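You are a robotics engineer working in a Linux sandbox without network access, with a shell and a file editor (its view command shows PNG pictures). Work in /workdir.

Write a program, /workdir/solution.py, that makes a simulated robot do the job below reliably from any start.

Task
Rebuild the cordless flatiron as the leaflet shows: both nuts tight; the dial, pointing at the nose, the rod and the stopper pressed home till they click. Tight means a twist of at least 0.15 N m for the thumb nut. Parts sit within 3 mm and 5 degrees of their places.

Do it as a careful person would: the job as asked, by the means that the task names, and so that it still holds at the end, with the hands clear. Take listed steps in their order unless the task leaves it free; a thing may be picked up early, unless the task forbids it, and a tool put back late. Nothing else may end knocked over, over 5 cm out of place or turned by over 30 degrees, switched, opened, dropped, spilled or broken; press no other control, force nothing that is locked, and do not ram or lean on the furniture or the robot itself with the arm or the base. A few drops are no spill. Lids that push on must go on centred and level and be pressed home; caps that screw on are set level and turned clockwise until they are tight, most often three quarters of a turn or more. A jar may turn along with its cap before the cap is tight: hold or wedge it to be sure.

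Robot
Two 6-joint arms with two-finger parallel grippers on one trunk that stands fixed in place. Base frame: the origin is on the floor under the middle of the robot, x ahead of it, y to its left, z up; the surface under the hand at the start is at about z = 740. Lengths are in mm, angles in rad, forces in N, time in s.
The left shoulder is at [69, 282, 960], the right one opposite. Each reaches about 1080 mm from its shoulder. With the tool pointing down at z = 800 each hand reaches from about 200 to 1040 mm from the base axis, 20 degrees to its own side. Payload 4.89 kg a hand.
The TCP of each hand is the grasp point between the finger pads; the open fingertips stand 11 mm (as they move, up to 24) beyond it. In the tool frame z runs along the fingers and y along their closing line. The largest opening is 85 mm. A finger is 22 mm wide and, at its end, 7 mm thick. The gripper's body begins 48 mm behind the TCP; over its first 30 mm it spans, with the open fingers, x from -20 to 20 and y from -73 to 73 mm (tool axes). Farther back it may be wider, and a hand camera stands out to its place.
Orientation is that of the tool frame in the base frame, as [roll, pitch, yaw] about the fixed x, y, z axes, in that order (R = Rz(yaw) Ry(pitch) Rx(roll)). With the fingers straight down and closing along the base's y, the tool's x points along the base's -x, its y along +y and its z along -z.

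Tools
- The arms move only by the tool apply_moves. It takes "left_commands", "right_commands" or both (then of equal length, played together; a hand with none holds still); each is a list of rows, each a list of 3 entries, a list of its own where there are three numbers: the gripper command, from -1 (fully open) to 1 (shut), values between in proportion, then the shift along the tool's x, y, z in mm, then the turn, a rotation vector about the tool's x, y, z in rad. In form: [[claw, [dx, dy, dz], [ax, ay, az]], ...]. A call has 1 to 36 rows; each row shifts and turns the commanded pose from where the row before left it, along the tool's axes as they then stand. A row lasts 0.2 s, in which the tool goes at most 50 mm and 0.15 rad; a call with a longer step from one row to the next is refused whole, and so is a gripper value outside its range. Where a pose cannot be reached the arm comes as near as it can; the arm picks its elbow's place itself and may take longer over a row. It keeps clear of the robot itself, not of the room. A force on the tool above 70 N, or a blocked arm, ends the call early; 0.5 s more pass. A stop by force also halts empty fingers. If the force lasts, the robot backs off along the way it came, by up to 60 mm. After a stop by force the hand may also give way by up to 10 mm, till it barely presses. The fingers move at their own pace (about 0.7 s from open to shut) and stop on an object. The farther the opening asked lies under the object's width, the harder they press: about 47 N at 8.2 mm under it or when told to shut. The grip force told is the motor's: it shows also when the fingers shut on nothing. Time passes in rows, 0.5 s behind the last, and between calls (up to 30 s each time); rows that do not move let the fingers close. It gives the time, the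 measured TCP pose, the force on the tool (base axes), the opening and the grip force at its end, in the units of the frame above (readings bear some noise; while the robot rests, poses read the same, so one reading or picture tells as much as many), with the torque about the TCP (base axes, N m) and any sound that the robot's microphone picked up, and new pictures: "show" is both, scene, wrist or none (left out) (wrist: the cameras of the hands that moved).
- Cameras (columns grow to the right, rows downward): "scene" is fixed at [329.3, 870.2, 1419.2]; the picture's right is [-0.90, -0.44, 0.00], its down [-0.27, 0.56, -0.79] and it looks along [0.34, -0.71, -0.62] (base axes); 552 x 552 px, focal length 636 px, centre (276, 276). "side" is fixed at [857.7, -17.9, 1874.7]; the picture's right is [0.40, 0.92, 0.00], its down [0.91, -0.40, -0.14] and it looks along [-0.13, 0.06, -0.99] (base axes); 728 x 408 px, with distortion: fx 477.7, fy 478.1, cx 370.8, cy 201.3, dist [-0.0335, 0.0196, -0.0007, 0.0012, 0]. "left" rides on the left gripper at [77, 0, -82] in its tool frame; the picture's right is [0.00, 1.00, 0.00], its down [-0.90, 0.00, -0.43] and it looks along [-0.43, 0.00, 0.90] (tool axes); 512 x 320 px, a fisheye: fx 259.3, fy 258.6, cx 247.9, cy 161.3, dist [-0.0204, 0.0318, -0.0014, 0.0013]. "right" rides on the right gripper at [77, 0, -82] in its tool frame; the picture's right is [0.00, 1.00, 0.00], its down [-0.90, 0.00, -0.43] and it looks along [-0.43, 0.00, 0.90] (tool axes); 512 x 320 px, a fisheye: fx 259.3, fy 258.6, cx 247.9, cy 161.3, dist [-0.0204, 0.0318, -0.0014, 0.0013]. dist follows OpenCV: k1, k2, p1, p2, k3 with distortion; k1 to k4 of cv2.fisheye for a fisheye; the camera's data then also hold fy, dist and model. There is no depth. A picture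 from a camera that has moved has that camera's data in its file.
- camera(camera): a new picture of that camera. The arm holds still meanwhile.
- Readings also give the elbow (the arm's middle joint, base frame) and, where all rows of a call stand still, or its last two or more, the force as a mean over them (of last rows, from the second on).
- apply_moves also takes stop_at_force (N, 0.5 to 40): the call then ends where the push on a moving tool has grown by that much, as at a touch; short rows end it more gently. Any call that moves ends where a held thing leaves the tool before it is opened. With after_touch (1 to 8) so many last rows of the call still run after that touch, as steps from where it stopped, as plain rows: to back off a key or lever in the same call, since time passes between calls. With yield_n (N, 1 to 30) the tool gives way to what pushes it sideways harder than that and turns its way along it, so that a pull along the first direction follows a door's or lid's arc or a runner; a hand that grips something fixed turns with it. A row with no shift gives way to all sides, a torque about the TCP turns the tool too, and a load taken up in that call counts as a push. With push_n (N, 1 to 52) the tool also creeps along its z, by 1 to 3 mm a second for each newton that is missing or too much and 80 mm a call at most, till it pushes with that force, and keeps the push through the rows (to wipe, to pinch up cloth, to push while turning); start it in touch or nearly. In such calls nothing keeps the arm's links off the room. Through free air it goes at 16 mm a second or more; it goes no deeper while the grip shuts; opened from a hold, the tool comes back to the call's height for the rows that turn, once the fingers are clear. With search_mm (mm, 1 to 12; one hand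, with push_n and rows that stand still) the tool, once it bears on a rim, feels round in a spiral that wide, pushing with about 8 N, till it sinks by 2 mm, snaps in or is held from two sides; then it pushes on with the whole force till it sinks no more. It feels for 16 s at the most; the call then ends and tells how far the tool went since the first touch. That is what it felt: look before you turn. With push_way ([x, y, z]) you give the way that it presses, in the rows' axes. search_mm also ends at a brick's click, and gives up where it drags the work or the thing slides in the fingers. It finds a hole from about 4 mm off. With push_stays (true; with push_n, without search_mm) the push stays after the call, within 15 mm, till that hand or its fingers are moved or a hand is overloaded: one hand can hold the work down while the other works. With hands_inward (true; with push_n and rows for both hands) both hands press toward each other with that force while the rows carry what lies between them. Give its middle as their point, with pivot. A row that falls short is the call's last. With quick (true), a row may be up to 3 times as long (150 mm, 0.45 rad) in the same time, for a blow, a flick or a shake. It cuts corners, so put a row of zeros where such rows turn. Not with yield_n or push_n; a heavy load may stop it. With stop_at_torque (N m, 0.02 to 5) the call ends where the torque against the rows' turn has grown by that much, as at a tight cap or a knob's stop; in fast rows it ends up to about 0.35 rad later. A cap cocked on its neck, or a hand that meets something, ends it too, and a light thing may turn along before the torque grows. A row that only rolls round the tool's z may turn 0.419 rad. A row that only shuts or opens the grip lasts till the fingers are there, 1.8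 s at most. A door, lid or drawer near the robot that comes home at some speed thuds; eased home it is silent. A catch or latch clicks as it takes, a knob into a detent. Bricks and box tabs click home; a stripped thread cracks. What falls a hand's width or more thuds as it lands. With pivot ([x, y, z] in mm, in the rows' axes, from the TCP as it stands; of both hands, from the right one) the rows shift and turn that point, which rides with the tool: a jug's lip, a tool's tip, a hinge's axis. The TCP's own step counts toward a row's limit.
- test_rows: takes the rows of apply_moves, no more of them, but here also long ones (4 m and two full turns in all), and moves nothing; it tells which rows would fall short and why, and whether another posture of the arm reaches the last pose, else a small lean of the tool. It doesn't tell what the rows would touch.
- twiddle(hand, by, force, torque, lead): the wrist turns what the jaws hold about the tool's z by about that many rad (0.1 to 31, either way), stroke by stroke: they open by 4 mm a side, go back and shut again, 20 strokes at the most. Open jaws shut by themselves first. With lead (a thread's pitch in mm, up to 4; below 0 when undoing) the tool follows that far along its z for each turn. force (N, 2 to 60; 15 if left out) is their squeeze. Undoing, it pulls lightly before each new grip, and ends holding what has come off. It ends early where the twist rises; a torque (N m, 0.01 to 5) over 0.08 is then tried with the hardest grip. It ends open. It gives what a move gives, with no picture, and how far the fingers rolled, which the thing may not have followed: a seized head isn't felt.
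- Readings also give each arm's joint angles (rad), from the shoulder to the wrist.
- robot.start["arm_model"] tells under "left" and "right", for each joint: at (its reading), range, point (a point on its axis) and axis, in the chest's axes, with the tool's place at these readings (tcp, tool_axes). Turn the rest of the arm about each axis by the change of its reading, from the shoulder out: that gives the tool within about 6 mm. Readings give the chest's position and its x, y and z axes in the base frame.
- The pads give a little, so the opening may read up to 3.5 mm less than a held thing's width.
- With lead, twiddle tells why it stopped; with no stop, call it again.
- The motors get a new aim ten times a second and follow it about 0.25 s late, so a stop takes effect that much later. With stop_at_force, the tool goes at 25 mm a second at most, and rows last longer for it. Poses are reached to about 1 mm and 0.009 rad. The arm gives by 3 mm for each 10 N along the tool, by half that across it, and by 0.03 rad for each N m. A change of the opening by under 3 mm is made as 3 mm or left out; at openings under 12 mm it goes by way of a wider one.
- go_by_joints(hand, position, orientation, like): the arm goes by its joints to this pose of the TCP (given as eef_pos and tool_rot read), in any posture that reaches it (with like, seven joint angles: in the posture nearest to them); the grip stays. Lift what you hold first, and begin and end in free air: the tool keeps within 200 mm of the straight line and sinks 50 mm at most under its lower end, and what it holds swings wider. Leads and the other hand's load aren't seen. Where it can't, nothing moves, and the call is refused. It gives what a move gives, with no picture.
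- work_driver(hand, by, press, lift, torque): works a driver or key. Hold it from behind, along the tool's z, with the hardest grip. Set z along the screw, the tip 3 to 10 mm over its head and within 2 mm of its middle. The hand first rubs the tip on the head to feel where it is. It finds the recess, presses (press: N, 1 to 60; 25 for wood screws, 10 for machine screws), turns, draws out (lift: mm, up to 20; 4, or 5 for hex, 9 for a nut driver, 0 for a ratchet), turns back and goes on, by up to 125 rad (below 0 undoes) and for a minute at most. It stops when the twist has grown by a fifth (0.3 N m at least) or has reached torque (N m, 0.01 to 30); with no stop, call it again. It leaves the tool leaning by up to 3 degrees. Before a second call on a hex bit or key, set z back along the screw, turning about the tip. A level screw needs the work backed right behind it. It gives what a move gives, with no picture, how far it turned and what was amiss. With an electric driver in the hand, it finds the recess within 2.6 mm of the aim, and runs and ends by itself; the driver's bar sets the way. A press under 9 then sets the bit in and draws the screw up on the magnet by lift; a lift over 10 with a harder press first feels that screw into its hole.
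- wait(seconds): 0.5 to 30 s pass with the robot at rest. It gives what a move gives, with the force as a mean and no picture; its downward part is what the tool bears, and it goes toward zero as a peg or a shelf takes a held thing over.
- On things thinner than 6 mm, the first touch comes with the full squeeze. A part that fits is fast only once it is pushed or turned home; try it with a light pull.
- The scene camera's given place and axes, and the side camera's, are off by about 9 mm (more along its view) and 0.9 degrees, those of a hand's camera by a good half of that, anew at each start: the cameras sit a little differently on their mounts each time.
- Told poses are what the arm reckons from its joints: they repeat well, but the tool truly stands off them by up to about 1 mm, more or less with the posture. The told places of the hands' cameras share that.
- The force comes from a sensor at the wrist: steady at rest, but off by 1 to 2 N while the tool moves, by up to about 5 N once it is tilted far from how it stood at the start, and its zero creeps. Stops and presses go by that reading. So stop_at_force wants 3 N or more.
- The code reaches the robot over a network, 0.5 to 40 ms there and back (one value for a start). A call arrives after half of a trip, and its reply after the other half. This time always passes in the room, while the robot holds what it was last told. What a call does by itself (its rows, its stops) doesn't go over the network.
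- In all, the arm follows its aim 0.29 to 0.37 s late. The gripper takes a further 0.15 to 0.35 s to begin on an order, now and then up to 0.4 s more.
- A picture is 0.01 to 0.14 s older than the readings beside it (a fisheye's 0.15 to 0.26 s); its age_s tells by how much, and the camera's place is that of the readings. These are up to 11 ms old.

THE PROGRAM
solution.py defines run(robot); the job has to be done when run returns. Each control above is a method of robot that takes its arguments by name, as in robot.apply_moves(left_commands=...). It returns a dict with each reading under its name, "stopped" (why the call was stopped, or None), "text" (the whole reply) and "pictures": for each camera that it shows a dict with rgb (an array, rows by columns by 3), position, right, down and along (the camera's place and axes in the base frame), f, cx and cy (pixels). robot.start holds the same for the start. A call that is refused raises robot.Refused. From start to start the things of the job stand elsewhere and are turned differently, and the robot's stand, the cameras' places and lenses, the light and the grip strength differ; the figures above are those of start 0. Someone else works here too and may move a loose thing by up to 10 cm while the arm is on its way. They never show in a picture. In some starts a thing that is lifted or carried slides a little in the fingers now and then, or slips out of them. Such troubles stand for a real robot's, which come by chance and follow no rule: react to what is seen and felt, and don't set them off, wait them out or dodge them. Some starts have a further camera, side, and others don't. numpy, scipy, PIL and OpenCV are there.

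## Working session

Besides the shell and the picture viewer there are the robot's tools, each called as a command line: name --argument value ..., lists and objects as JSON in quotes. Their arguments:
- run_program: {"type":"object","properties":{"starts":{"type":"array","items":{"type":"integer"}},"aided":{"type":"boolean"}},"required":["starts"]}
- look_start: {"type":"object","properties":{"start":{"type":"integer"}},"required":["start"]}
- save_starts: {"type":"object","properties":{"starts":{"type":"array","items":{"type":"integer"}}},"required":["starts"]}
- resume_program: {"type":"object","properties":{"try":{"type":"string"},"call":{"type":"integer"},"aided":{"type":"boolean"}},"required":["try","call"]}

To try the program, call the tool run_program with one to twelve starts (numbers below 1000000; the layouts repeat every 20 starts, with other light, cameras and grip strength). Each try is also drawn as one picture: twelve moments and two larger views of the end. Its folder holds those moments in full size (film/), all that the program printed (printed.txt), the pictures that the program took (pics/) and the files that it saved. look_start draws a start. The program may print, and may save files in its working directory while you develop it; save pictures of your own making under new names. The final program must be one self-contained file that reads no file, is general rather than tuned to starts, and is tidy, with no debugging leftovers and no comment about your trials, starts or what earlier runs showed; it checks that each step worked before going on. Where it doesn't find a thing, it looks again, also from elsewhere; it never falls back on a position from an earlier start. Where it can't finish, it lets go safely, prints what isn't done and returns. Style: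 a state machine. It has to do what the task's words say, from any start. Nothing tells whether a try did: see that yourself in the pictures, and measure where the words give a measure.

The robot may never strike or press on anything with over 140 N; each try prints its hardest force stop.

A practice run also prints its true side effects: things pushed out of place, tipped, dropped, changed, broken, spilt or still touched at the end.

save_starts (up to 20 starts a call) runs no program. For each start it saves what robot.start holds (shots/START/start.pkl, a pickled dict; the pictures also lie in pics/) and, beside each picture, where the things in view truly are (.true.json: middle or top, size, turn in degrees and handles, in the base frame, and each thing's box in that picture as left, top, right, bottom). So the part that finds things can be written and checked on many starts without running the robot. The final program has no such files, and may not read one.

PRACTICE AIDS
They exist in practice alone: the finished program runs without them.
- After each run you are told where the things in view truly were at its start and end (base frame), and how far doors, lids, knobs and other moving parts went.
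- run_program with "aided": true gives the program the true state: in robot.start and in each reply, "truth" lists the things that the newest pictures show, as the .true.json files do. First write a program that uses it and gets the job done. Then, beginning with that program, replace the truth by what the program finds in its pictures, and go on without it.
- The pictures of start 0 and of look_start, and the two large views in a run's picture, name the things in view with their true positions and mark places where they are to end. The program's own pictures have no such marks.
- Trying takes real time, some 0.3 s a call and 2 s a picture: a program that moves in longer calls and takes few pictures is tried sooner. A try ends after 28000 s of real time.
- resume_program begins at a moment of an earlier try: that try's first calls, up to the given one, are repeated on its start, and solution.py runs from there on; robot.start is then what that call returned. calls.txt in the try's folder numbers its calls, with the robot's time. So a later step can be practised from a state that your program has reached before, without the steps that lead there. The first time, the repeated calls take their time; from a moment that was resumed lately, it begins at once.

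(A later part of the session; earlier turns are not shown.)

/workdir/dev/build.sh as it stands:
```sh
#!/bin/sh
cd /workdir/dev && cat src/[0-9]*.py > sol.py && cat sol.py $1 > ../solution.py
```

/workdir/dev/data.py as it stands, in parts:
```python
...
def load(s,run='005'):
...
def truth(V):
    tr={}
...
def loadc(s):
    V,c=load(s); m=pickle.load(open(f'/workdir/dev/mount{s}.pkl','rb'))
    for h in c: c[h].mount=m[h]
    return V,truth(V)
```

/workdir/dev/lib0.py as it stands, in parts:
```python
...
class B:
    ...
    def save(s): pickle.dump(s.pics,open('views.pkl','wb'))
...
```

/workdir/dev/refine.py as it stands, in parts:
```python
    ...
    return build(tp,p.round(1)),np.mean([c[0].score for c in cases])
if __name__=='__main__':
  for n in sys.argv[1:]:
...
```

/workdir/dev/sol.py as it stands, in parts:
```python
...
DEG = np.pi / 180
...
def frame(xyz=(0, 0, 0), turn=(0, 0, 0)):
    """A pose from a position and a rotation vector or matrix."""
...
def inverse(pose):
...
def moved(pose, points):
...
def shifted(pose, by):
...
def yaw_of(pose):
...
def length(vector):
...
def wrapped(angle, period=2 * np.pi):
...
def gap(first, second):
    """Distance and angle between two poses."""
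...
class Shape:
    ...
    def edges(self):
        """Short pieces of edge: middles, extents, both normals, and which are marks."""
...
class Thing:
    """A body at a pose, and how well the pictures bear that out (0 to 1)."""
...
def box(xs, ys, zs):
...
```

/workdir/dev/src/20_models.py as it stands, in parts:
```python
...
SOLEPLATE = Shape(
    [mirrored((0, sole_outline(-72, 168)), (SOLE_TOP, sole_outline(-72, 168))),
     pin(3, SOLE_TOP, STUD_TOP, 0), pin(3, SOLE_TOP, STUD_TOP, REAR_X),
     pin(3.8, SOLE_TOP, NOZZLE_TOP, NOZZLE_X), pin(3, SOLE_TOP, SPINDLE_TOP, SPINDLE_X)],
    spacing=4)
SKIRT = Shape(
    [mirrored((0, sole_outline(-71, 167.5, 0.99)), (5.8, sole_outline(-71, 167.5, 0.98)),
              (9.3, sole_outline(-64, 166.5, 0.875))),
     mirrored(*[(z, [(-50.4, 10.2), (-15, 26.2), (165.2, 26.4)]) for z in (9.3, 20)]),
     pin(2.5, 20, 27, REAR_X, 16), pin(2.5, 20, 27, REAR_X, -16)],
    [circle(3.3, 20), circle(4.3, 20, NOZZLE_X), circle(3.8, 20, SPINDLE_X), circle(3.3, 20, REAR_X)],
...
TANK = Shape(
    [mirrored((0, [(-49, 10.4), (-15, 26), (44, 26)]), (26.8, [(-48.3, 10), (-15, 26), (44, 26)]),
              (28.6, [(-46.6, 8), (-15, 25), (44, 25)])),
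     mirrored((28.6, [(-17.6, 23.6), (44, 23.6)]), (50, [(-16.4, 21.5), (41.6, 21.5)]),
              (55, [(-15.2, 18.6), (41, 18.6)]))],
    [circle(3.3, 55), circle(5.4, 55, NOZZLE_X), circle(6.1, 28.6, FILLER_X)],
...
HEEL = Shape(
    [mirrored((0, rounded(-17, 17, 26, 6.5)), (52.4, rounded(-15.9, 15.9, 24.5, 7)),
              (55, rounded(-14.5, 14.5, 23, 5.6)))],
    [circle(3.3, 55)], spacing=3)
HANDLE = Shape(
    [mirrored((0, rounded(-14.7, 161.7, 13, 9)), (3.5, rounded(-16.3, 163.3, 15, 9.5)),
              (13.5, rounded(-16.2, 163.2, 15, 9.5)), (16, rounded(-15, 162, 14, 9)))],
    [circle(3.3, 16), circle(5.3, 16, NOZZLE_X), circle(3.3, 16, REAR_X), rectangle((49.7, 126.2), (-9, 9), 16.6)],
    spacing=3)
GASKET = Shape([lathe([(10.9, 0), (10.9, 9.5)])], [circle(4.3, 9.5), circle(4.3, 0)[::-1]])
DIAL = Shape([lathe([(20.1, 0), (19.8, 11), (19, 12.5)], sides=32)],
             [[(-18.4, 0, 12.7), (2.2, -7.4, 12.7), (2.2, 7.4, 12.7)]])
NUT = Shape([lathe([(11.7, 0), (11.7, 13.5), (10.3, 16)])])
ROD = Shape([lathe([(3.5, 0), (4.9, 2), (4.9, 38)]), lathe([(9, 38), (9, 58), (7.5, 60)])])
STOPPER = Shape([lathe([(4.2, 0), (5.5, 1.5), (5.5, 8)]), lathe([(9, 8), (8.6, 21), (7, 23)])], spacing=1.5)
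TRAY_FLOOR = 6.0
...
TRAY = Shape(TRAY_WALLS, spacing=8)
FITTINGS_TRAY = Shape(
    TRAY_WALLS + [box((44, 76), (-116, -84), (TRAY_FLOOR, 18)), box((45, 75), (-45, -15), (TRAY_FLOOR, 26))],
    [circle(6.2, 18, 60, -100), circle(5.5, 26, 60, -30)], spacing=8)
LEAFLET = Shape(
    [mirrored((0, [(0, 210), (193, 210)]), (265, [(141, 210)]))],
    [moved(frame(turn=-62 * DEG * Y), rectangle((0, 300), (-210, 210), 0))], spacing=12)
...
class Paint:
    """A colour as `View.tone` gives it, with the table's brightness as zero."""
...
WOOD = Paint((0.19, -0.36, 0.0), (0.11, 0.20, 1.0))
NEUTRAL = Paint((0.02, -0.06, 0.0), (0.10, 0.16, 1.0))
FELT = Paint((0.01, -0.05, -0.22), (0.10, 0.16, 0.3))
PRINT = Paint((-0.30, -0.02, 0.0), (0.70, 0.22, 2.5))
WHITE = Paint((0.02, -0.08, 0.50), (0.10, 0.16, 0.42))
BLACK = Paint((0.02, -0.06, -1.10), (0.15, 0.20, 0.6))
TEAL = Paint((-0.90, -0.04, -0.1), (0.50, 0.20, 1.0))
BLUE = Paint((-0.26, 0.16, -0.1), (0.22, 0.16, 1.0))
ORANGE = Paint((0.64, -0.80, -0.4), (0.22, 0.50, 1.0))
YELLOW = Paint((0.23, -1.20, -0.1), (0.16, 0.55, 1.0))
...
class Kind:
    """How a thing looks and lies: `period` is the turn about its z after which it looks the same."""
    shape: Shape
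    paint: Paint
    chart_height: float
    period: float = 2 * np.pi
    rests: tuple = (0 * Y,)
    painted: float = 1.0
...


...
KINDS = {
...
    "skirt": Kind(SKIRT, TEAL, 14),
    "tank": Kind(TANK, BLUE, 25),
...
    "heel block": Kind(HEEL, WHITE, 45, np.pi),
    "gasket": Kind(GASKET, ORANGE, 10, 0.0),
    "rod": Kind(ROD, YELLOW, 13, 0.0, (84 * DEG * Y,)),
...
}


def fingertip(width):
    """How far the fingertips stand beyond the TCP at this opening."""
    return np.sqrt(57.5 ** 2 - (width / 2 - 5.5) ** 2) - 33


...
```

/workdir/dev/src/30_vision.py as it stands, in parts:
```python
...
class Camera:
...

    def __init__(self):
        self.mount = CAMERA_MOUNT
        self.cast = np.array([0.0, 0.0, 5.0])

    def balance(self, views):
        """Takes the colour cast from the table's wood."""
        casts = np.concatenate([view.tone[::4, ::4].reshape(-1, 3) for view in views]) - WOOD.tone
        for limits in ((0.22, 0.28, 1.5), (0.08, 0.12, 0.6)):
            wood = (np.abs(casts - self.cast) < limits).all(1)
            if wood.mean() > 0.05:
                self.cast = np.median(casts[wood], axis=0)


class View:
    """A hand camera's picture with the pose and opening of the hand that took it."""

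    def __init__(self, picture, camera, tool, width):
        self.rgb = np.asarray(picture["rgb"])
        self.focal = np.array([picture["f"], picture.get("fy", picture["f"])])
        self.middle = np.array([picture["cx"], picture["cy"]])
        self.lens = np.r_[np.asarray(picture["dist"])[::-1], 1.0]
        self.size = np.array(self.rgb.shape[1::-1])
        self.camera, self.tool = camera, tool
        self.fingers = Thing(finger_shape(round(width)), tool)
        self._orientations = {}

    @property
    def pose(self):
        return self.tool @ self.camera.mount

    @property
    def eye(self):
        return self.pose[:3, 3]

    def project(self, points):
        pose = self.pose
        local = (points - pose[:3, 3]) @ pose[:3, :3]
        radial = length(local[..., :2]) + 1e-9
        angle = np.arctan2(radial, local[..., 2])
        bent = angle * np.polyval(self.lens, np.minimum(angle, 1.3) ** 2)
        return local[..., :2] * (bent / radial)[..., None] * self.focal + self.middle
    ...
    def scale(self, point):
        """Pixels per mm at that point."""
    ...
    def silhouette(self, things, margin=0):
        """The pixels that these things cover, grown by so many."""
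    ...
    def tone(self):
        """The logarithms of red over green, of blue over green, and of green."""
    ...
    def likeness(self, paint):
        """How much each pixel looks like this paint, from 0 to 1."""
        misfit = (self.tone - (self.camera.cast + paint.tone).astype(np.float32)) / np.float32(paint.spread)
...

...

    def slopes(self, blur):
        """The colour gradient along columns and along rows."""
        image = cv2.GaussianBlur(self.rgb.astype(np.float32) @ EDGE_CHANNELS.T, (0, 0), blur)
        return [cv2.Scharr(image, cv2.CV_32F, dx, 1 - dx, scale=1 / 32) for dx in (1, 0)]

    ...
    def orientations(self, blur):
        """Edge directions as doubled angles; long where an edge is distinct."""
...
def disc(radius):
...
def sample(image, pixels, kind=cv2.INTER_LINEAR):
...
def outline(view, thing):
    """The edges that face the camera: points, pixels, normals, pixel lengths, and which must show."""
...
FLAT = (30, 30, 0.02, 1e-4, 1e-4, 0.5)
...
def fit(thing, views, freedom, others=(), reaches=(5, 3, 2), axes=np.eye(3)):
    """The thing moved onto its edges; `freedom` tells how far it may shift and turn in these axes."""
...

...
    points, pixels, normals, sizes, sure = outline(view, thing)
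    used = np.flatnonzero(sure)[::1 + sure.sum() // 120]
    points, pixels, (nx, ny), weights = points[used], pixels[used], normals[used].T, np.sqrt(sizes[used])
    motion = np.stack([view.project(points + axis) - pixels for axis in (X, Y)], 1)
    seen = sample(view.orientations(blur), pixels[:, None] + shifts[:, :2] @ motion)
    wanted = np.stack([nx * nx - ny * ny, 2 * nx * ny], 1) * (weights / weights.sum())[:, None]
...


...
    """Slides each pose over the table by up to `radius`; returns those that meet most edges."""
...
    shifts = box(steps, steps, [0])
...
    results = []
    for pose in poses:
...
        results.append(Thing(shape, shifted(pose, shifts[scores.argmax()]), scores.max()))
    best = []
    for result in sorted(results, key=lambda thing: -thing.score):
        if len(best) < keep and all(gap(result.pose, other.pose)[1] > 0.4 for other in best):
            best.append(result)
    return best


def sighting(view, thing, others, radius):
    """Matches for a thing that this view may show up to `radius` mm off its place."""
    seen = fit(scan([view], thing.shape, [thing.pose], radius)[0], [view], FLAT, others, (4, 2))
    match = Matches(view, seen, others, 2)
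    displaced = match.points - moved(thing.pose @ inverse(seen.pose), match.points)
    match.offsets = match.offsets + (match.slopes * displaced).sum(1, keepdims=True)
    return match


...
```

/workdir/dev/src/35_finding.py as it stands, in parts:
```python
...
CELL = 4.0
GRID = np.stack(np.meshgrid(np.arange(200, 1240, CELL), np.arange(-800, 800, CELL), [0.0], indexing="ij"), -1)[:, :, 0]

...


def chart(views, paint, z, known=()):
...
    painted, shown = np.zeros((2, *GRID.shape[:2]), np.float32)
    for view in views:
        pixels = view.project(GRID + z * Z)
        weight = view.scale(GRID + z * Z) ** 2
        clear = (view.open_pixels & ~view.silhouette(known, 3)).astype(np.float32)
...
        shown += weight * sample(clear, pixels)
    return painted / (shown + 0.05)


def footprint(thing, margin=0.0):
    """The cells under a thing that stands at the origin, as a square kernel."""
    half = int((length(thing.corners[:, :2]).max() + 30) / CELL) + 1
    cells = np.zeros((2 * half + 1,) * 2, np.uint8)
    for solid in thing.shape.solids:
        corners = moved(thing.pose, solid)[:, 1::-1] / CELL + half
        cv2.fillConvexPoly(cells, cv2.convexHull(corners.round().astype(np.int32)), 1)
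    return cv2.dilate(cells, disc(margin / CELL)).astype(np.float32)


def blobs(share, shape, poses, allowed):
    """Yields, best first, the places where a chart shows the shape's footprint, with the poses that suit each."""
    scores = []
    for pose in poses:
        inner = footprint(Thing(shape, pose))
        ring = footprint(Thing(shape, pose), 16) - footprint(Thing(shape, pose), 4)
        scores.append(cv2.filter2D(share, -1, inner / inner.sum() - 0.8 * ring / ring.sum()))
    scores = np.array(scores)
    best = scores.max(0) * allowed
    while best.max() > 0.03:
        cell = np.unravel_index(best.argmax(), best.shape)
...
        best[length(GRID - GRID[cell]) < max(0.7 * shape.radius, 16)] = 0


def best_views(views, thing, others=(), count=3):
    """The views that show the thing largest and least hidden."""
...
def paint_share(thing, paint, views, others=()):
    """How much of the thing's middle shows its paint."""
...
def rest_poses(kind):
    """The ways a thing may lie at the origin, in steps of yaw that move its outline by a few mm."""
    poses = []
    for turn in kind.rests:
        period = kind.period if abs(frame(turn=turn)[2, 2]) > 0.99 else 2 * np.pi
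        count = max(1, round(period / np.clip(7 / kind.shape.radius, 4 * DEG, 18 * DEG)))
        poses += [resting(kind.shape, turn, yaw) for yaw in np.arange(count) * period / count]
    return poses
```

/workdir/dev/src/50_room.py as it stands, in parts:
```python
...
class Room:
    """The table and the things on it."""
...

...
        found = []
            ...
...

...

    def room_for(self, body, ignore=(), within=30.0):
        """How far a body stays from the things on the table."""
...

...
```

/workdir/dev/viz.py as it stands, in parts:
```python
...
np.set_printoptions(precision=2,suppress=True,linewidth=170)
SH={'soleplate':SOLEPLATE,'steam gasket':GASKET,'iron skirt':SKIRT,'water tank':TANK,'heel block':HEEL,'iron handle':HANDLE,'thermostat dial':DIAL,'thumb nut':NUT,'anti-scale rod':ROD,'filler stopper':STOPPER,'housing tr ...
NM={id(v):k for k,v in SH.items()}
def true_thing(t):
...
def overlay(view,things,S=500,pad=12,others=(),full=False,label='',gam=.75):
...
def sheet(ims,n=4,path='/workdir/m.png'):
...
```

View /workdir/m.png

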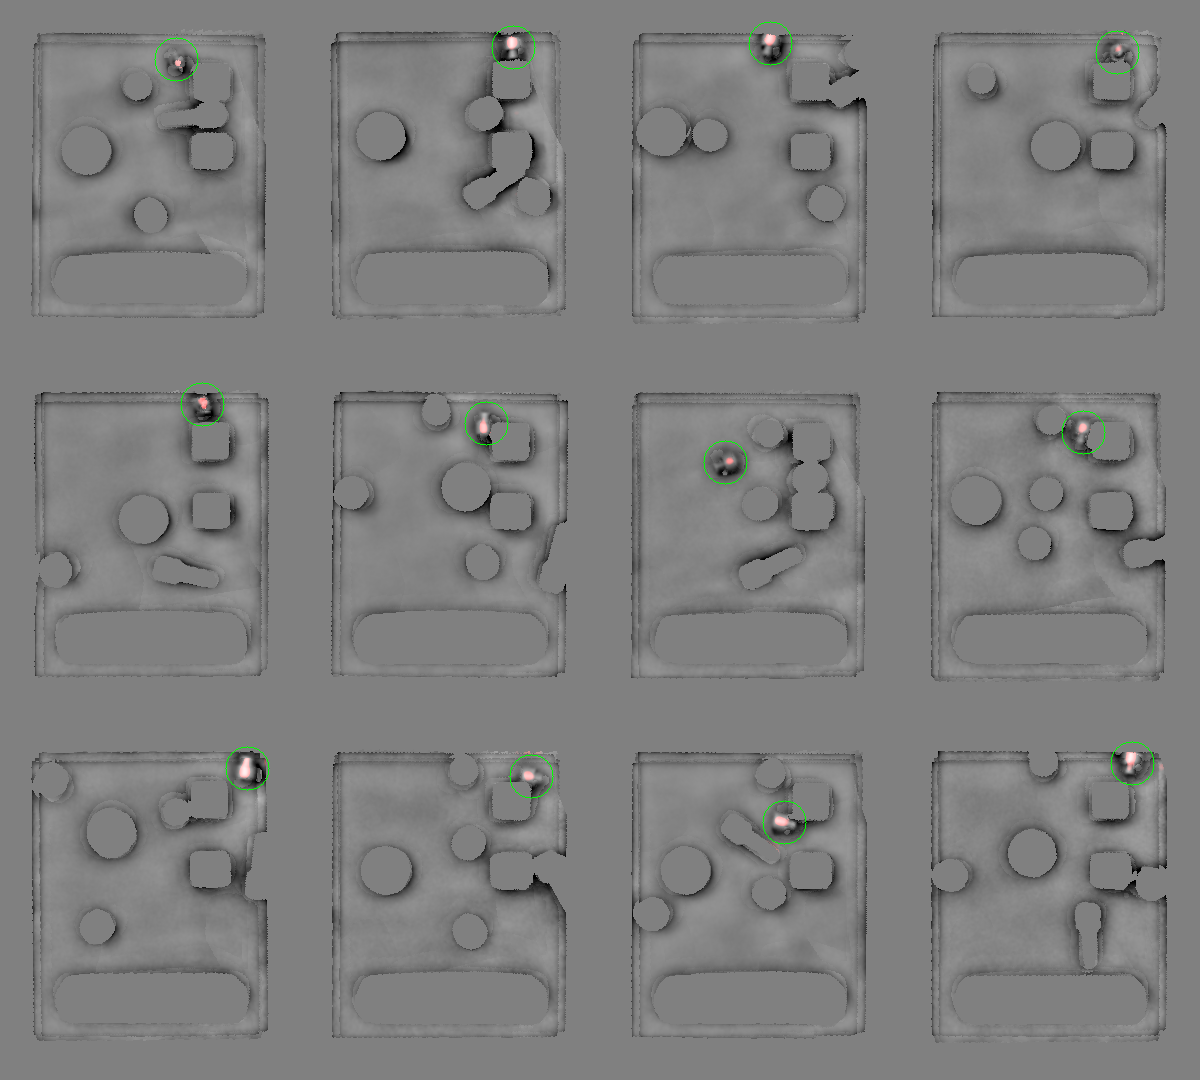

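```bash
cd /workdir/dev; python - <<'EOF'
p='src/30_vision.py'; s=open(p).read()
a=s.index("        likeness = 1 / (1 +"); b=s.index("    def slopes(self")
s=s[:a]+'''        return 1 / (1 + (misfit * misfit).sum(2) ** 3)

    def bumps(self, clear):
        """Small spots that are lighter than the grey around them: the lit top of a grey thing on felt."""
        grey = cv2.erode(clear * (self.likeness(NEUTRAL) > 0.5), disc(2))
        near, wide = (cv2.GaussianBlur(grey * self.tone[..., 2], (0, 0), blur)
                      / (cv2.GaussianBlur(grey, (0, 0), blur) + 1e-4) for blur in (3.5, 9))
        return grey * np.clip((near - wide) / 0.05, 0, 1)

'''+s[b:]
a=s.index("def scan("); b=s.index("def sighting(")
s=s[:a]+'''def agreement(view, thing, shifts):
    """How well the picture's edges run along the thing's outline, for each shift over the table."""
    size = thing.shape.radius * view.scale(thing.centre)
    blur = 1.0 if size < 25 else 1.5 if size < 45 else 2.0 if size < 110 else 3.0
    points, pixels, normals, sizes, sure = outline(view, thing)
    used = np.flatnonzero(sure)[::1 + sure.sum() // 120]
    points, pixels, (nx, ny), weights = points[used], pixels[used], normals[used].T, np.sqrt(sizes[used])
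    motion = np.stack([view.project(points + axis) - pixels for axis in (X, Y)], 1)
    seen = sample(view.orientations(blur), pixels[:, None] + shifts[:, :2] @ motion)
    wanted = np.stack([nx * nx - ny * ny, 2 * nx * ny], 1) * (weights / weights.sum())[:, None]
    return np.einsum("psk,pk->s", seen, wanted.astype(np.float32))


def scan(views, shape, poses, radius, keep=3):
    """Slides each pose over the table by up to `radius`; returns those that meet most edges."""
    steps = np.linspace(-radius, radius, 21)
    shifts = box(steps, steps, [0])
    shifts = shifts[length(shifts) <= radius]
    results = []
    for pose in poses:
        scores = np.mean([agreement(view, Thing(shape, pose), shifts) for view in views], axis=0)
        results.append(Thing(shape, shifted(pose, shifts[scores.argmax()]), scores.max()))
    best = []
    for result in sorted(results, key=lambda thing: -thing.score):
        if len(best) < keep and all(gap(result.pose, other.pose)[1] > 0.4 for other in best):
            best.append(result)
    return best


'''+s[b:].replace("scan(view, thing.shape","scan([view], thing.shape")
open(p,'w').write(s)

p='src/35_finding.py'; s=open(p).read()
a=s.index("def chart("); b=s.index("def footprint(")
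s=s[:a]+'''def chart(views, paint, z, known=()):
    """For each cell at the height z, the share of views that show the paint there (with no paint: a bump)."""
    painted, shown = np.zeros((2, *GRID.shape[:2]), np.float32)
    for view in views:
        pixels = view.project(GRID + z * Z)
        weight = view.scale(GRID + z * Z) ** 2
        clear = (view.open_pixels & ~view.silhouette(known, 3)).astype(np.float32)
        painted += weight * sample(clear * view.likeness(paint) if paint else view.bumps(clear), pixels)
        shown += weight * sample(clear, pixels)
    return painted / (shown + 0.05)


'''+s[b:]
s=s[:s.index("def find(")]
open(p,'w').write(s)

p='src/20_models.py'; s=open(p).read()
s=s.replace("    stands_out: bool = False\n","").replace("SLATE = Paint((0.01, -0.03, -0.40), (0.10, 0.16, 1.0), stands_out=True)\n","").replace("STOPPER, SLATE, 14","STOPPER, NEUTRAL, 18")
s=s.replace('''    "tray": Kind(HOUSING_TRAY, FELT, 6, np.pi),\n''','''    "tray": Kind(TRAY, FELT, 6, np.pi, painted=0.2),\n''').replace("HOUSING_TRAY = ","TRAY = ")
open(p,'w').write(s)

p='src/50_room.py'; s=open(p).read()
a=s.index("    def __init__(self):"); b=s.index("    def room_for(")
s=s[:a]+'''    def __init__(self):
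        self.table = 740.0
        self.things = {}
        self.right_wall, self.back_wall = -np.inf, np.inf
        self.top = self.bare = np.zeros(GRID.shape[:2], bool)

    def others(self, *names):
        return [thing for name, thing in self.things.items() if name not in names]

    @property
    def trays(self):
        return [thing for name, thing in self.things.items() if name in TRAYS]

    def on_tray(self, points):
        inside = [(np.abs(moved(inverse(tray.pose), points)) < TRAY.high)[..., :2].all(-1) for tray in self.trays]
        return np.any(inside, axis=0)

    def floor(self, point):
        return self.table + TRAY_FLOOR * self.on_tray(point)

    def map_table(self, views):
        """Finds how far the table's top reaches and where it is bare."""
        self.bare = cv2.morphologyEx(chart(views, WOOD, self.table), cv2.MORPH_OPEN, disc(3)) > 0.85
        if self.bare.any():
            low, high = np.percentile(GRID[self.bare], [0.2, 99.8], axis=0)
            self.top = ((GRID >= low) & (GRID <= high)).all(-1)
            self.right_wall, self.back_wall = low[1], high[0]

    def find(self, name, views, near=None):
        """Searches the views for a thing, if given only near that point; returns the best match or None."""
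        kind = KINDS[name]
        poses, known = rest_poses(kind), self.others(name, *(TRAYS if kind.loose else ()))
        share = chart(views, kind.paint, self.table + kind.chart_height, known)
        if kind.loose and kind.paint is NEUTRAL:
            share = np.where(self.on_tray(GRID), chart(views, None, self.table + kind.chart_height, known), share)
        allowed = self.top & (near is None or length((GRID - near)[..., :2]) < 130)
        found = []
        for place, strength, suited in itertools.islice(blobs(share * self.top, kind.shape, poses, allowed), 5):
            suited = [shifted(pose, place + self.floor(place) * Z) for pose in suited]
            chosen = best_views(views, Thing(kind.shape, suited[0]), known)
            chosen = [view for view in chosen if view.camera is chosen[0].camera]
            for guess in scan(chosen[:2], kind.shape, suited, min(kind.shape.radius * 0.7, 20)) if chosen else []:
                thing = fit(guess, chosen, FLAT, known)
                thing.edges, thing.blob, thing.scan = thing.score, strength, guess.score
                thing.painted = paint_share(thing, kind.paint, chosen, known)
                thing.score *= min(1.0, 2 * thing.painted / kind.painted) * min(1.0, 4 * strength / kind.painted)
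                found.append(thing)
        self.found = found
        return max(found, key=lambda thing: thing.score, default=None)

    def add_blocks(self, views):
        """Gives the two wooden blocks to the tray, and the end of it, where the views show them."""
        tops = [mark.mean(0) + (10, 10, 0) for mark in FITTINGS_TRAY.marks]
        wood = chart(views, WOOD, self.table + 20)
        options = [(tray, tray.pose @ frame(turn=yaw * Z)) for tray in self.trays for yaw in (0, np.pi)]
        tray, pose = max(options, key=lambda option: sum(wood[cell_of(top)] for top in moved(option[1], tops)))
        tray.shape, tray.pose = FITTINGS_TRAY, pose

'''+s[b:]
open(p,'w').write(s)

p='src/35_finding.py'; s=open(p).read()
s=s.replace('''def chart(''','''def cell_of(point):
    return tuple(np.clip(np.round((point - GRID[0, 0])[:2] / CELL).astype(int), 0, np.array(GRID.shape[:2]) - 1))


def chart(''',1)
s=s.replace('''        yield GRID[cell], [pose for pose, score in zip(poses, scores[:, *cell]) if score > 0.8 * best[cell]]
''','''        suited = (scores[:, *cell] > 0.8 * best[cell]) | (shape.radius < 50)
        yield GRID[cell], best[cell], list(itertools.compress(poses, suited))
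''')
open(p,'w').write(s)
p='src/20_models.py'; s=open(p).read()
a=s.index("    painted: float = 1.0"); b=s.index("def fingertip")
s=s[:a]+'''    painted: float = 1.0
    loose: bool = True


TRAYS = ("tray", "other tray")
NUTS = ("front nut", "rear nut")
KINDS = {
    **dict.fromkeys(TRAYS, Kind(TRAY, FELT, 6, np.pi, painted=0.2, loose=False)),
    "leaflet": Kind(LEAFLET, PRINT, 5, loose=False),
    "skirt": Kind(SKIRT, TEAL, 14),
    "tank": Kind(TANK, BLUE, 25),
    "soleplate": Kind(SOLEPLATE, NEUTRAL, 8, loose=False),
    "handle": Kind(HANDLE, WHITE, 18, painted=0.5),
    "heel block": Kind(HEEL, WHITE, 45, np.pi),
    "gasket": Kind(GASKET, ORANGE, 10, 0.0),
    "rod": Kind(ROD, YELLOW, 13, 0.0, (84 * DEG * Y,)),
    **dict.fromkeys(NUTS, Kind(NUT, BLACK, 14, 0.0)),
    "dial": Kind(DIAL, WHITE, 16, painted=0.2),
    "stopper": Kind(STOPPER, NEUTRAL, 18, 0.0, (92 * DEG * Y, np.pi * Y, 0 * Y)),
}


'''+s[b:]
open(p,'w').write(s)
EOF
sed -i 's/HOUSING_TRAY/TRAY/' viz.py g1.py; sh build.sh; cat > t3.py <<'EOF'
from data import *
import sys
TN={'leaflet':['leaflet'],'tray':['housing tray','fittings tray'],'soleplate':['soleplate'],'skirt':['iron skirt'],'tank':['water tank'],'block':['heel block'],'handle':['iron handle'],'dial':['thermostat dial'],'gasket':['steam gasket'],'nut':['nut0','nut1'],'rod':['anti-scale rod'],'stopper':['filler stopper']}
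def err(k,t,tr):
    c=[tr[n] for n in TN[k.split()[-1]] if n in tr]
    if not c: return 0,0
    b=min(c,key=lambda q:length((q['centre']-t.centre)[:2])); T=true_thing(b)
    return length((b['centre']-t.centre)[:2]), (wrapped(yaw_of(t.pose)-yaw_of(T.pose),KINDS[k].period)/DEG if KINDS[k].period else np.arccos(np.clip(t.pose[2,2],-1,1))/DEG-b['tilt'])
if __name__=='__main__':
  for s in map(int,sys.argv[1:]):
    V,c=load(s); tr=truth(V); S=[v for v in V if v.tag=='survey']; t0=time.time(); room=Room(); room.map_table(S); out=[]
    for k in KINDS:
        if k=='gasket':
            room.add_blocks(S); m=pickle.load(open(f'mount{s}.pkl','rb')); S=[v for v in V if v.tag in('survey','calib')]
            ft=[t for t in room.trays if t.shape is FITTINGS_TRAY][0]; assert gap(ft.pose,true_thing(tr['fittings tray']).pose)[1]<.1
            for h in c: c[h].mount=m[h]
            for n,t in room.things.items(): W=best_views(S,t); room.things[n]=fit(scan(W,t.shape,[t.pose],16)[0],W,FLAT)
        t=room.find(k,S)
        if not t: out.append(k+' NONE'); continue
        e=err(k,t,tr); bad=[q.score for q in room.found if err(k,q,tr)[0]>25]
        if k in('dial','stopper') or e[0]>15 or abs(e[1])>10 or max(bad+[0])>.3 or t.score<.4:
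            out.append(f"{k[:5]} {e[0]:.1f}/{e[1]:.0f}{'!!' if e[0]>15 or abs(e[1])>10 else ''} S{t.score*100:.0f} e{t.edges*100:.0f}p{t.painted*100:.0f}b{t.blob*100:.0f}s{t.scan*100:.0f} F{max(bad+[0])*100:.0f}")
        room.things[k]=t
    print(s,round(time.time()-t0),' | '.join(out),flush=True)
EOF
export OMP_NUM_THREADS=1 OPENBLAS_NUM_THREADS=1; (python t3.py 0 1 2 3 4 5 & python t3.py 8 9 10 14 16 18; wait)
```

```text
0 15 leafl 12.8/0 S70 e70p82b76s29 F56 | skirt 2.4/0 S58 e58p96b85s58 F34 | tank 0.9/0 S57 e57p96b69s55 F33 | handl 3.2/0 S65 e65p44b44s62 F33 | rod 0.4/0 S73 e73p99b68s43 F37 | dial 0.4/1 S62 e62p38b12s24 F0 | stopp 533.6/-88!! S44 e44p91b56s21 F44
8 15 leafl 4.1/0 S78 e78p63b63s27 F36 | skirt 6.5/0 S71 e71p99b85s58 F35 | tank 6.4/0 S61 e61p98b69s56 F44 | solep 6.9/0 S57 e57p79b86s47 F33 | rod 0.6/0 S74 e74p98b46s35 F40 | dial 0.3/-0 S75 e75p24b13s45 F0 | stopp 614.0/0!! S13 e13p98b30s8 F13
1 15 leafl 3.9/-0 S69 e69p81b73s31 F34 | handl 3.7/-1 S60 e60p36b38s64 F35 | gaske 0.8/-34!! S44 e44p92b67s50 F0 | rod 0.7/-0 S68 e68p92b68s48 F36 | dial 0.6/-0 S73 e73p24b15s69 F15 | stopp 1.7/0 S32 e32p94b35s21 F21
9 15 tray 3.7/-2 S36 e36p23b45s44 F30 | other 9.1/-2 S32 e32p33b64s42 F21 | leafl 6.0/0 S73 e73p86b72s36 F43 | tank 7.7/-0 S52 e52p99b74s60 F35 | handl 6.8/0 S62 e62p36b52s64 F30 | dial 0.8/-1 S60 e60p34b14s35 F0 | stopp 323.7/-0!! S25 e25p97b56s9 F25
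2 16 leafl 3.5/-0 S77 e77p83b76s47 F41 | skirt 4.1/-1 S57 e57p99b79s59 F31 | tank 1.0/0 S49 e49p96b73s56 F37 | handl 3.3/0 S65 e65p43b44s65 F30 | rod 0.9/-8 S69 e69p99b75s51 F37 | front 0.6/0 S73 e73p99b73s70 F31 | rear  0.9/0 S73 e77p48b36s35 F31 | dial 1.3/1 S60 e60p27b13s56 F2 | stopp 447.1/-0!! S29 e29p95b57s16 F29
10 15 leafl 3.5/0 S64 e64p86b75s38 F52 | skirt 0.4/1 S56 e56p97b78s53 F33 | solep 2.1/0 S51 e51p73b87s53 F33 | handl 4.5/-0 S47 e47p30b43s68 F34 | rod 1.2/0 S68 e68p99b49s47 F42 | dial 0.9/-1 S58 e58p24b11s51 F8 | stopp 301.9/-0!! S52 e52p99b41s6 F52
14 16 leafl 2.9/-0 S83 e83p56b74s39 F41 | skirt 0.4/-0 S71 e71p98b82s57 F37 | tank 0.3/0 S65 e65p97b69s59 F46 | handl 3.6/-0 S39 e39p39b46s59 F25 | rod 1.2/-7 S58 e58p99b46s46 F39 | dial 1106.3/33!! S1 e24p0b17s17 F1 | stopp 169.0/-0!! S37 e37p99b77s23 F37
3 17 skirt 5.7/-0 S63 e63p99b84s56 F31 | tank 8.3/-2 S52 e52p97b67s54 F37 | solep 2.8/1 S72 e72p61b89s55 F31 | rod 1.0/-8 S75 e75p99b49s30 F34 | dial 0.2/1 S63 e63p15b10s47 F0 | stopp 297.1/-180!! S33 e33p85b63s14 F33
4 15 leafl 3.5/0 S76 e76p80b72s36 F44 | skirt 6.5/0 S80 e80p92b76s60 F43 | tank 5.7/-0 S70 e70p95b70s62 F53 | solep 4.6/1 S73 e73p66b87s52 F33 | rod 0.5/-0 S75 e75p99b69s66 F40 | dial 0.6/-0 S59 e59p20b12s34 F0 | stopp 536.6/-88!! S36 e36p79b63s25 F36
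16 16 tank 8.9/1 S41 e41p98b67s57 F35 | rod 1.1/0 S76 e76p98b44s35 F36 | dial 0.1/1 S62 e62p33b16s51 F0 | stopp 383.5/-92!! S31 e31p92b61s10 F31
5 15 leafl 5.9/-0 S87 e87p71b74s36 F57 | tank 6.2/1 S61 e61p97b72s58 F39 | solep 1.4/-0 S73 e73p57b81s53 F33 | rod 0.7/0 S73 e73p99b68s49 F37 | dial 1193.3/-177!! S2 e27p1b21s17 F2 | stopp 58.2/-92!! S41 e41p98b75s33 F41
18 15 leafl 11.4/-0 S80 e80p83b72s41 F36 | skirt 11.7/-0 S71 e71p99b77s61 F40 | solep 4.7/-0 S65 e65p73b83s52 F30 | rod 0.1/0 S71 e71p100b62s62 F36 | dial 1157.9/-65!! S4 e24p2b21s17 F4 | stopp 135.8/-92!! S31 e31p97b74s30 F31
```

```bash
cd /workdir/dev; python - <<'EOF'
p='src/50_room.py'; s=open(p).read()
s=s.replace("((GRID >= low) & (GRID <= high)).all(-1)","((GRID > low + 25) & (GRID < high - 25))[..., :2].all(-1)")
s=s.replace("        allowed = self.top & (near","        self.share = share * self.top\n        allowed = self.top & (near")
open(p,'w').write(s)
s=open('t3.py').read()
s=s.replace("        room.things[k]=t\n","        room.things[k]=t\n        if k in('dial','stopper'): np.save(f'/tmp/sh{s}{k}.npy',room.share)\n").replace("or max(bad+[0])>.3 or t.score<.4","or max(bad+[0])>.9*t.score")
open('t3.py','w').write(s)
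EOF
sh build.sh; export OMP_NUM_THREADS=1 OPENBLAS_NUM_THREADS=1; (python t3.py 0 2 5 & python t3.py 9 14 18; wait); python -c "
from data import *
sheet([(np.dstack([np.load(f'/tmp/sh{s}{k}.npy') for k in('dial','stopper','stopper')])[::-1,::-1]**.7*255).astype(np.uint8) for s in(0,2,5,9,14,18)],3)"
```

```text
0 14 leafl 183.1/0!! S45 e45p50b39s11 F45 | heel  704.2/-47!! S52 e52p95b51s47 F52 | dial 345.6/-3!! S39 e39p56b41s22 F39 | stopp 525.2/-180!! S42 e42p86b60s22 F42
9 15 dial 0.8/-1 S60 e60p34b14s35 F0 | stopp 4.4/88!! S26 e26p93b28s16 F16
2 15 dial 1.4/-0 S62 e62p24b12s55 F0 | stopp 666.7/-0!! S18 e18p54b29s9 F18
14 15 dial 0.2/0 S57 e57p25b11s61 F0 | stopp 2.5/0 S22 e22p93b35s19 F14
5 15 dial 0.8/1 S70 e70p16b9s33 F0 | stopp 114.6/-0!! S18 e18p65b28s11 F18
18 16 dial 1.4/0 S68 e68p20b8s65 F0 | stopp 1.6/0 S43 e43p91b40s24 F14
```

View /workdir/m.png

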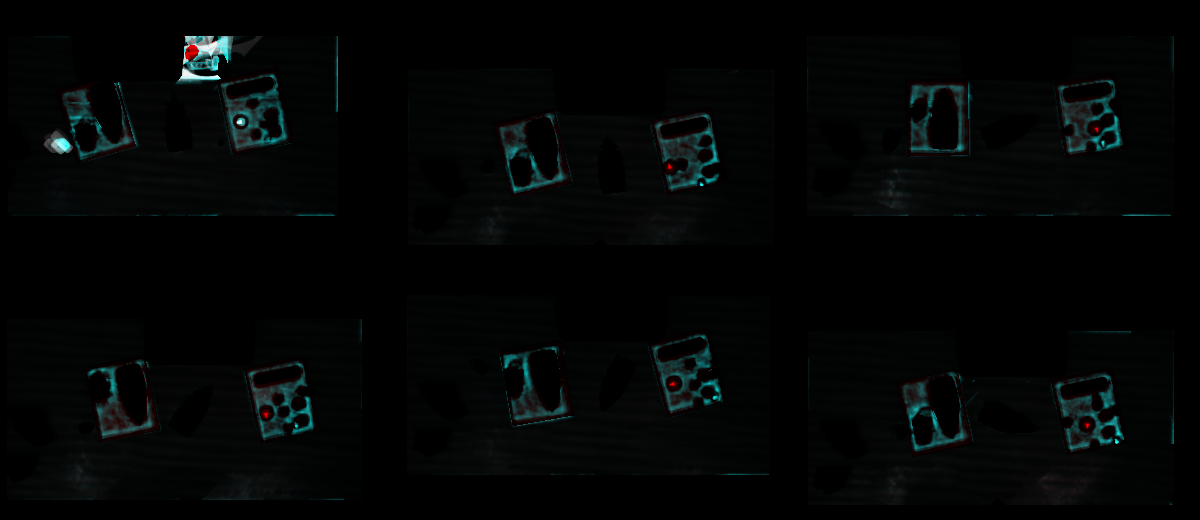

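```bash
cd /workdir/dev; python - <<'EOF'
p='src/50_room.py'; s=open(p).read()
s=s.replace("            share = np.where(self.on_tray(GRID), chart(views, None, self.table + kind.chart_height, known), share)\n",
"""            bumps = np.clip(chart(views, None, self.table + kind.chart_height, known) / 0.025 - 0.6, 0, 1)
            share = np.where(self.on_tray(GRID), cv2.dilate(bumps, disc(1)), share)
""")
s=s.replace("        self.share = share * self.top\n        allowed = self.top & (near","""        if kind.loose:
            share *= cv2.erode(self.top.astype(np.uint8), disc(10))
        self.share = share * self.top
        allowed = self.top & (near""")
s=s.replace("((GRID > low + 25) & (GRID < high - 25))[..., :2].all(-1)","((GRID >= low) & (GRID <= high)).all(-1)")
s=s.replace("scan(chosen[:2], kind.shape, suited, min(kind.shape.radius * 0.7, 20))","scan(chosen, kind.shape, suited, 11 + 0.13 * kind.shape.radius)")
open(p,'w').write(s)
p='src/30_vision.py'; s=open(p).read()
s=s.replace("return grey * np.clip((near - wide) / 0.05, 0, 1)","return grey * np.clip(near - wide, -0.1, 0.1)").replace('''"""Small spots that are lighter than the grey around them: the lit top of a grey thing on felt."""''','''"""How much lighter small spots are than the grey around them, as is the top of a grey thing on felt."""''')
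s=s.replace("np.linspace(-radius, radius, 21)","np.linspace(-radius, radius, max(21, int(0.7 * radius)))")
open(p,'w').write(s)
EOF
sed -i "s/if k in('dial','stopper') or e/if k in('leaflet','stopper') or e/" t3.py
sh build.sh; export OMP_NUM_THREADS=1 OPENBLAS_NUM_THREADS=1; (python t3.py 0 1 2 3 4 5 & python t3.py 8 9 10 14 16 18; wait)
```

```text
8 16 leafl 6.9/-180!! S61 e61p64b63s26 F39 | stopp 6.0/0 S24 e26p85b23s19 F18
0 16 leafl 12.8/0 S70 e70p82b76s29 F53 | stopp 675.4/-88!! S23 e23p49b35s14 F23
9 15 leafl 6.0/0 S73 e73p86b72s36 F43 | stopp 1.0/0 S36 e36p89b55s19 F21
1 15 leafl 3.9/-0 S69 e69p81b73s31 F39 | gaske 0.8/-34!! S45 e45p92b67s44 F0 | stopp 1.0/0 S46 e46p97b73s24 F22
10 16 leafl 3.5/0 S64 e64p86b75s38 F52 | stopp 0.5/0 S46 e46p95b87s33 F17
2 16 leafl 3.5/-0 S77 e77p83b76s47 F36 | stopp 0.6/0 S47 e47p91b73s24 F18
14 16 leafl 2.9/-0 S82 e82p56b74s39 F36 | dial 1106.4/33!! S1 e24p0b17s17 F1 | stopp 169.0/-0!! S37 e37p99b93s28 F37
3 16 leafl 7.9/-1 S79 e79p63b58s33 F49 | stopp 5.2/-180!! S36 e36p89b36s19 F23
16 16 leafl 9.2/-0 S83 e83p75b60s28 F50 | stopp 1.0/0 S37 e37p93b71s24 F18
4 16 leafl 3.5/0 S76 e76p80b72s36 F41 | stopp 699.1/-88!! S21 e21p56b32s11 F21
18 16 leafl 11.4/-0 S80 e80p83b72s41 F26 | stopp 1.6/0 S43 e43p91b82s27 F14
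5 15 leafl 6.0/-0 S87 e87p71b74s35 F57 | dial 1193.4/-177!! S2 e27p1b21s16 F2 | stopp 58.2/-92!! S41 e41p98b91s34 F41
```

```bash
cd /workdir/dev; python - <<'EOF'
p='src/50_room.py'; s=open(p).read()
s=s.replace("""            bumps = np.clip(chart(views, None, self.table + kind.chart_height, known) / 0.025 - 0.6, 0, 1)
            share = np.where(self.on_tray(GRID), cv2.dilate(bumps, disc(1)), share)
""","""            bumps = np.maximum(*[chart(views, None, self.table + height, known) for height in (21, 29)])
            share = np.where(self.on_tray(GRID), cv2.dilate(np.clip(bumps / 0.025 - 0.6, 0, 1), disc(1)), share)
""")
s=s.replace("disc(10))","disc(10), borderValue=0)")
open(p,'w').write(s)
p='src/35_finding.py'; s=open(p).read()
s=s.replace("for yaw in np.arange(count) * period / count]","for yaw in (np.arange(count) / count - 0.5) * period]")
open(p,'w').write(s)
p='src/20_models.py'; s=open(p).read()
s=s.replace("Kind(LEAFLET, PRINT, 5, loose","Kind(LEAFLET, PRINT, 5, np.pi / 2, loose")
open(p,'w').write(s)
EOF
sed -i "s/if k in('leaflet','stopper') or e/if k in('stopper',) or e/" t3.py
sh build.sh; export OMP_NUM_THREADS=1 OPENBLAS_NUM_THREADS=1; (python t3.py 0 1 2 3 4 5 & python t3.py 8 9 10 14 16 18; wait)
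```

```text
8 14 stopp 8.7/-92!! S25 e25p91b42s21 F16
0 15 stopp 0.2/-0 S48 e48p86b54s34 F23
9 14 stopp 1.0/0 S36 e36p89b67s19 F19
1 14 gaske 0.8/-34!! S45 e45p92b67s44 F0 | stopp 1.1/0 S47 e47p95b84s28 F22
10 14 stopp 0.4/0 S46 e46p95b88s32 F17
2 15 stopp 0.6/0 S47 e47p91b81s24 F18
14 14 stopp 1.8/0 S22 e22p93b81s19 F14
3 15 stopp 0.3/-0 S57 e57p90b48s24 F22
4 14 stopp 0.3/-0 S46 e46p87b60s32 F16
5 14 stopp 0.5/0 S44 e44p91b25s20 F20Traceback (most recent call last):
  File "/workdir/dev/t3.py", line 15, in <module>
    ft=[t for t in room.trays if t.shape is FITTINGS_TRAY][0]; assert gap(ft.pose,true_thing(tr['fittings tray']).pose)[1]<.1
                                                                      ^^^^^^^^^^^^^^^^^^^^^^^^^^^^^^^^^^^^^^^^^^^^^^^^^^^^^^^
AssertionError
```

```bash
cd /workdir/dev; cat > t8.py <<'EOF'
from t3 import *
V,c=load(16); tr=truth(V); S=[v for v in V if v.tag=='survey']; room=Room(); room.map_table(S)
for k in TRAYS:
    t=room.find(k,S); room.things[k]=t
    print([(np.round(err(k,q,tr)).tolist(),round(float(q.score),2),round(float(q.blob),2)) for q in room.found])
room.add_blocks(S); print([(t.shape is TRAY,t.centre) for t in room.trays])
V,tr=loadc(3); t=true_thing(tr['fittings tray']); W=[v for v in V if v.cam=='right' and v.tag!='survey']; t=fit(t,W,FLAT); print(t.score,t.centre,tr['fittings tray']['centre'])
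W=[v for v in W if 'rod' in v.tag or 'stopper' in v.tag]
sheet([overlay(v,[t],S=760,full=True) for v in W],2)
EOF
python t8.py
```

```text
[([8.0, 1.0], 0.59, 0.56), ([7.0, -0.0], 0.22, 0.37), ([105.0, 5.0], 0.22, 0.26), ([154.0, 74.0], 0.16, 0.26), ([148.0, 44.0], 0.11, 0.26), ([155.0, 70.0], 0.19, 0.22), ([149.0, 76.0], 0.2, 0.19), ([109.0, 0.0], 0.25, 0.19)]
[([7.0, -0.0], 0.22, 0.37), ([155.0, 70.0], 0.19, 0.22), ([143.0, 75.0], 0.22, 0.17), ([112.0, 1.0], 0.17, 0.17), ([143.0, -82.0], 0.12, 0.17), ([179.0, 22.0], 0.25, 0.16), ([157.0, -68.0], 0.2, 0.16), ([125.0, -37.0], 0.19, 0.16), ([281.0, -12.0], 0.24, 0.15), ([279.0, -11.0], 0.25, 0.15), ([281.0, 13.0], 0.19, 0.15)]
[(True, array([ 838.65, -249.35,  745.5 ])), (False, array([771.49,  27.11, 753.  ]))]
0.6522667261876784 [ 835.27 -305.15  752.9 ] [835.0, -305.0, 753.0]
```

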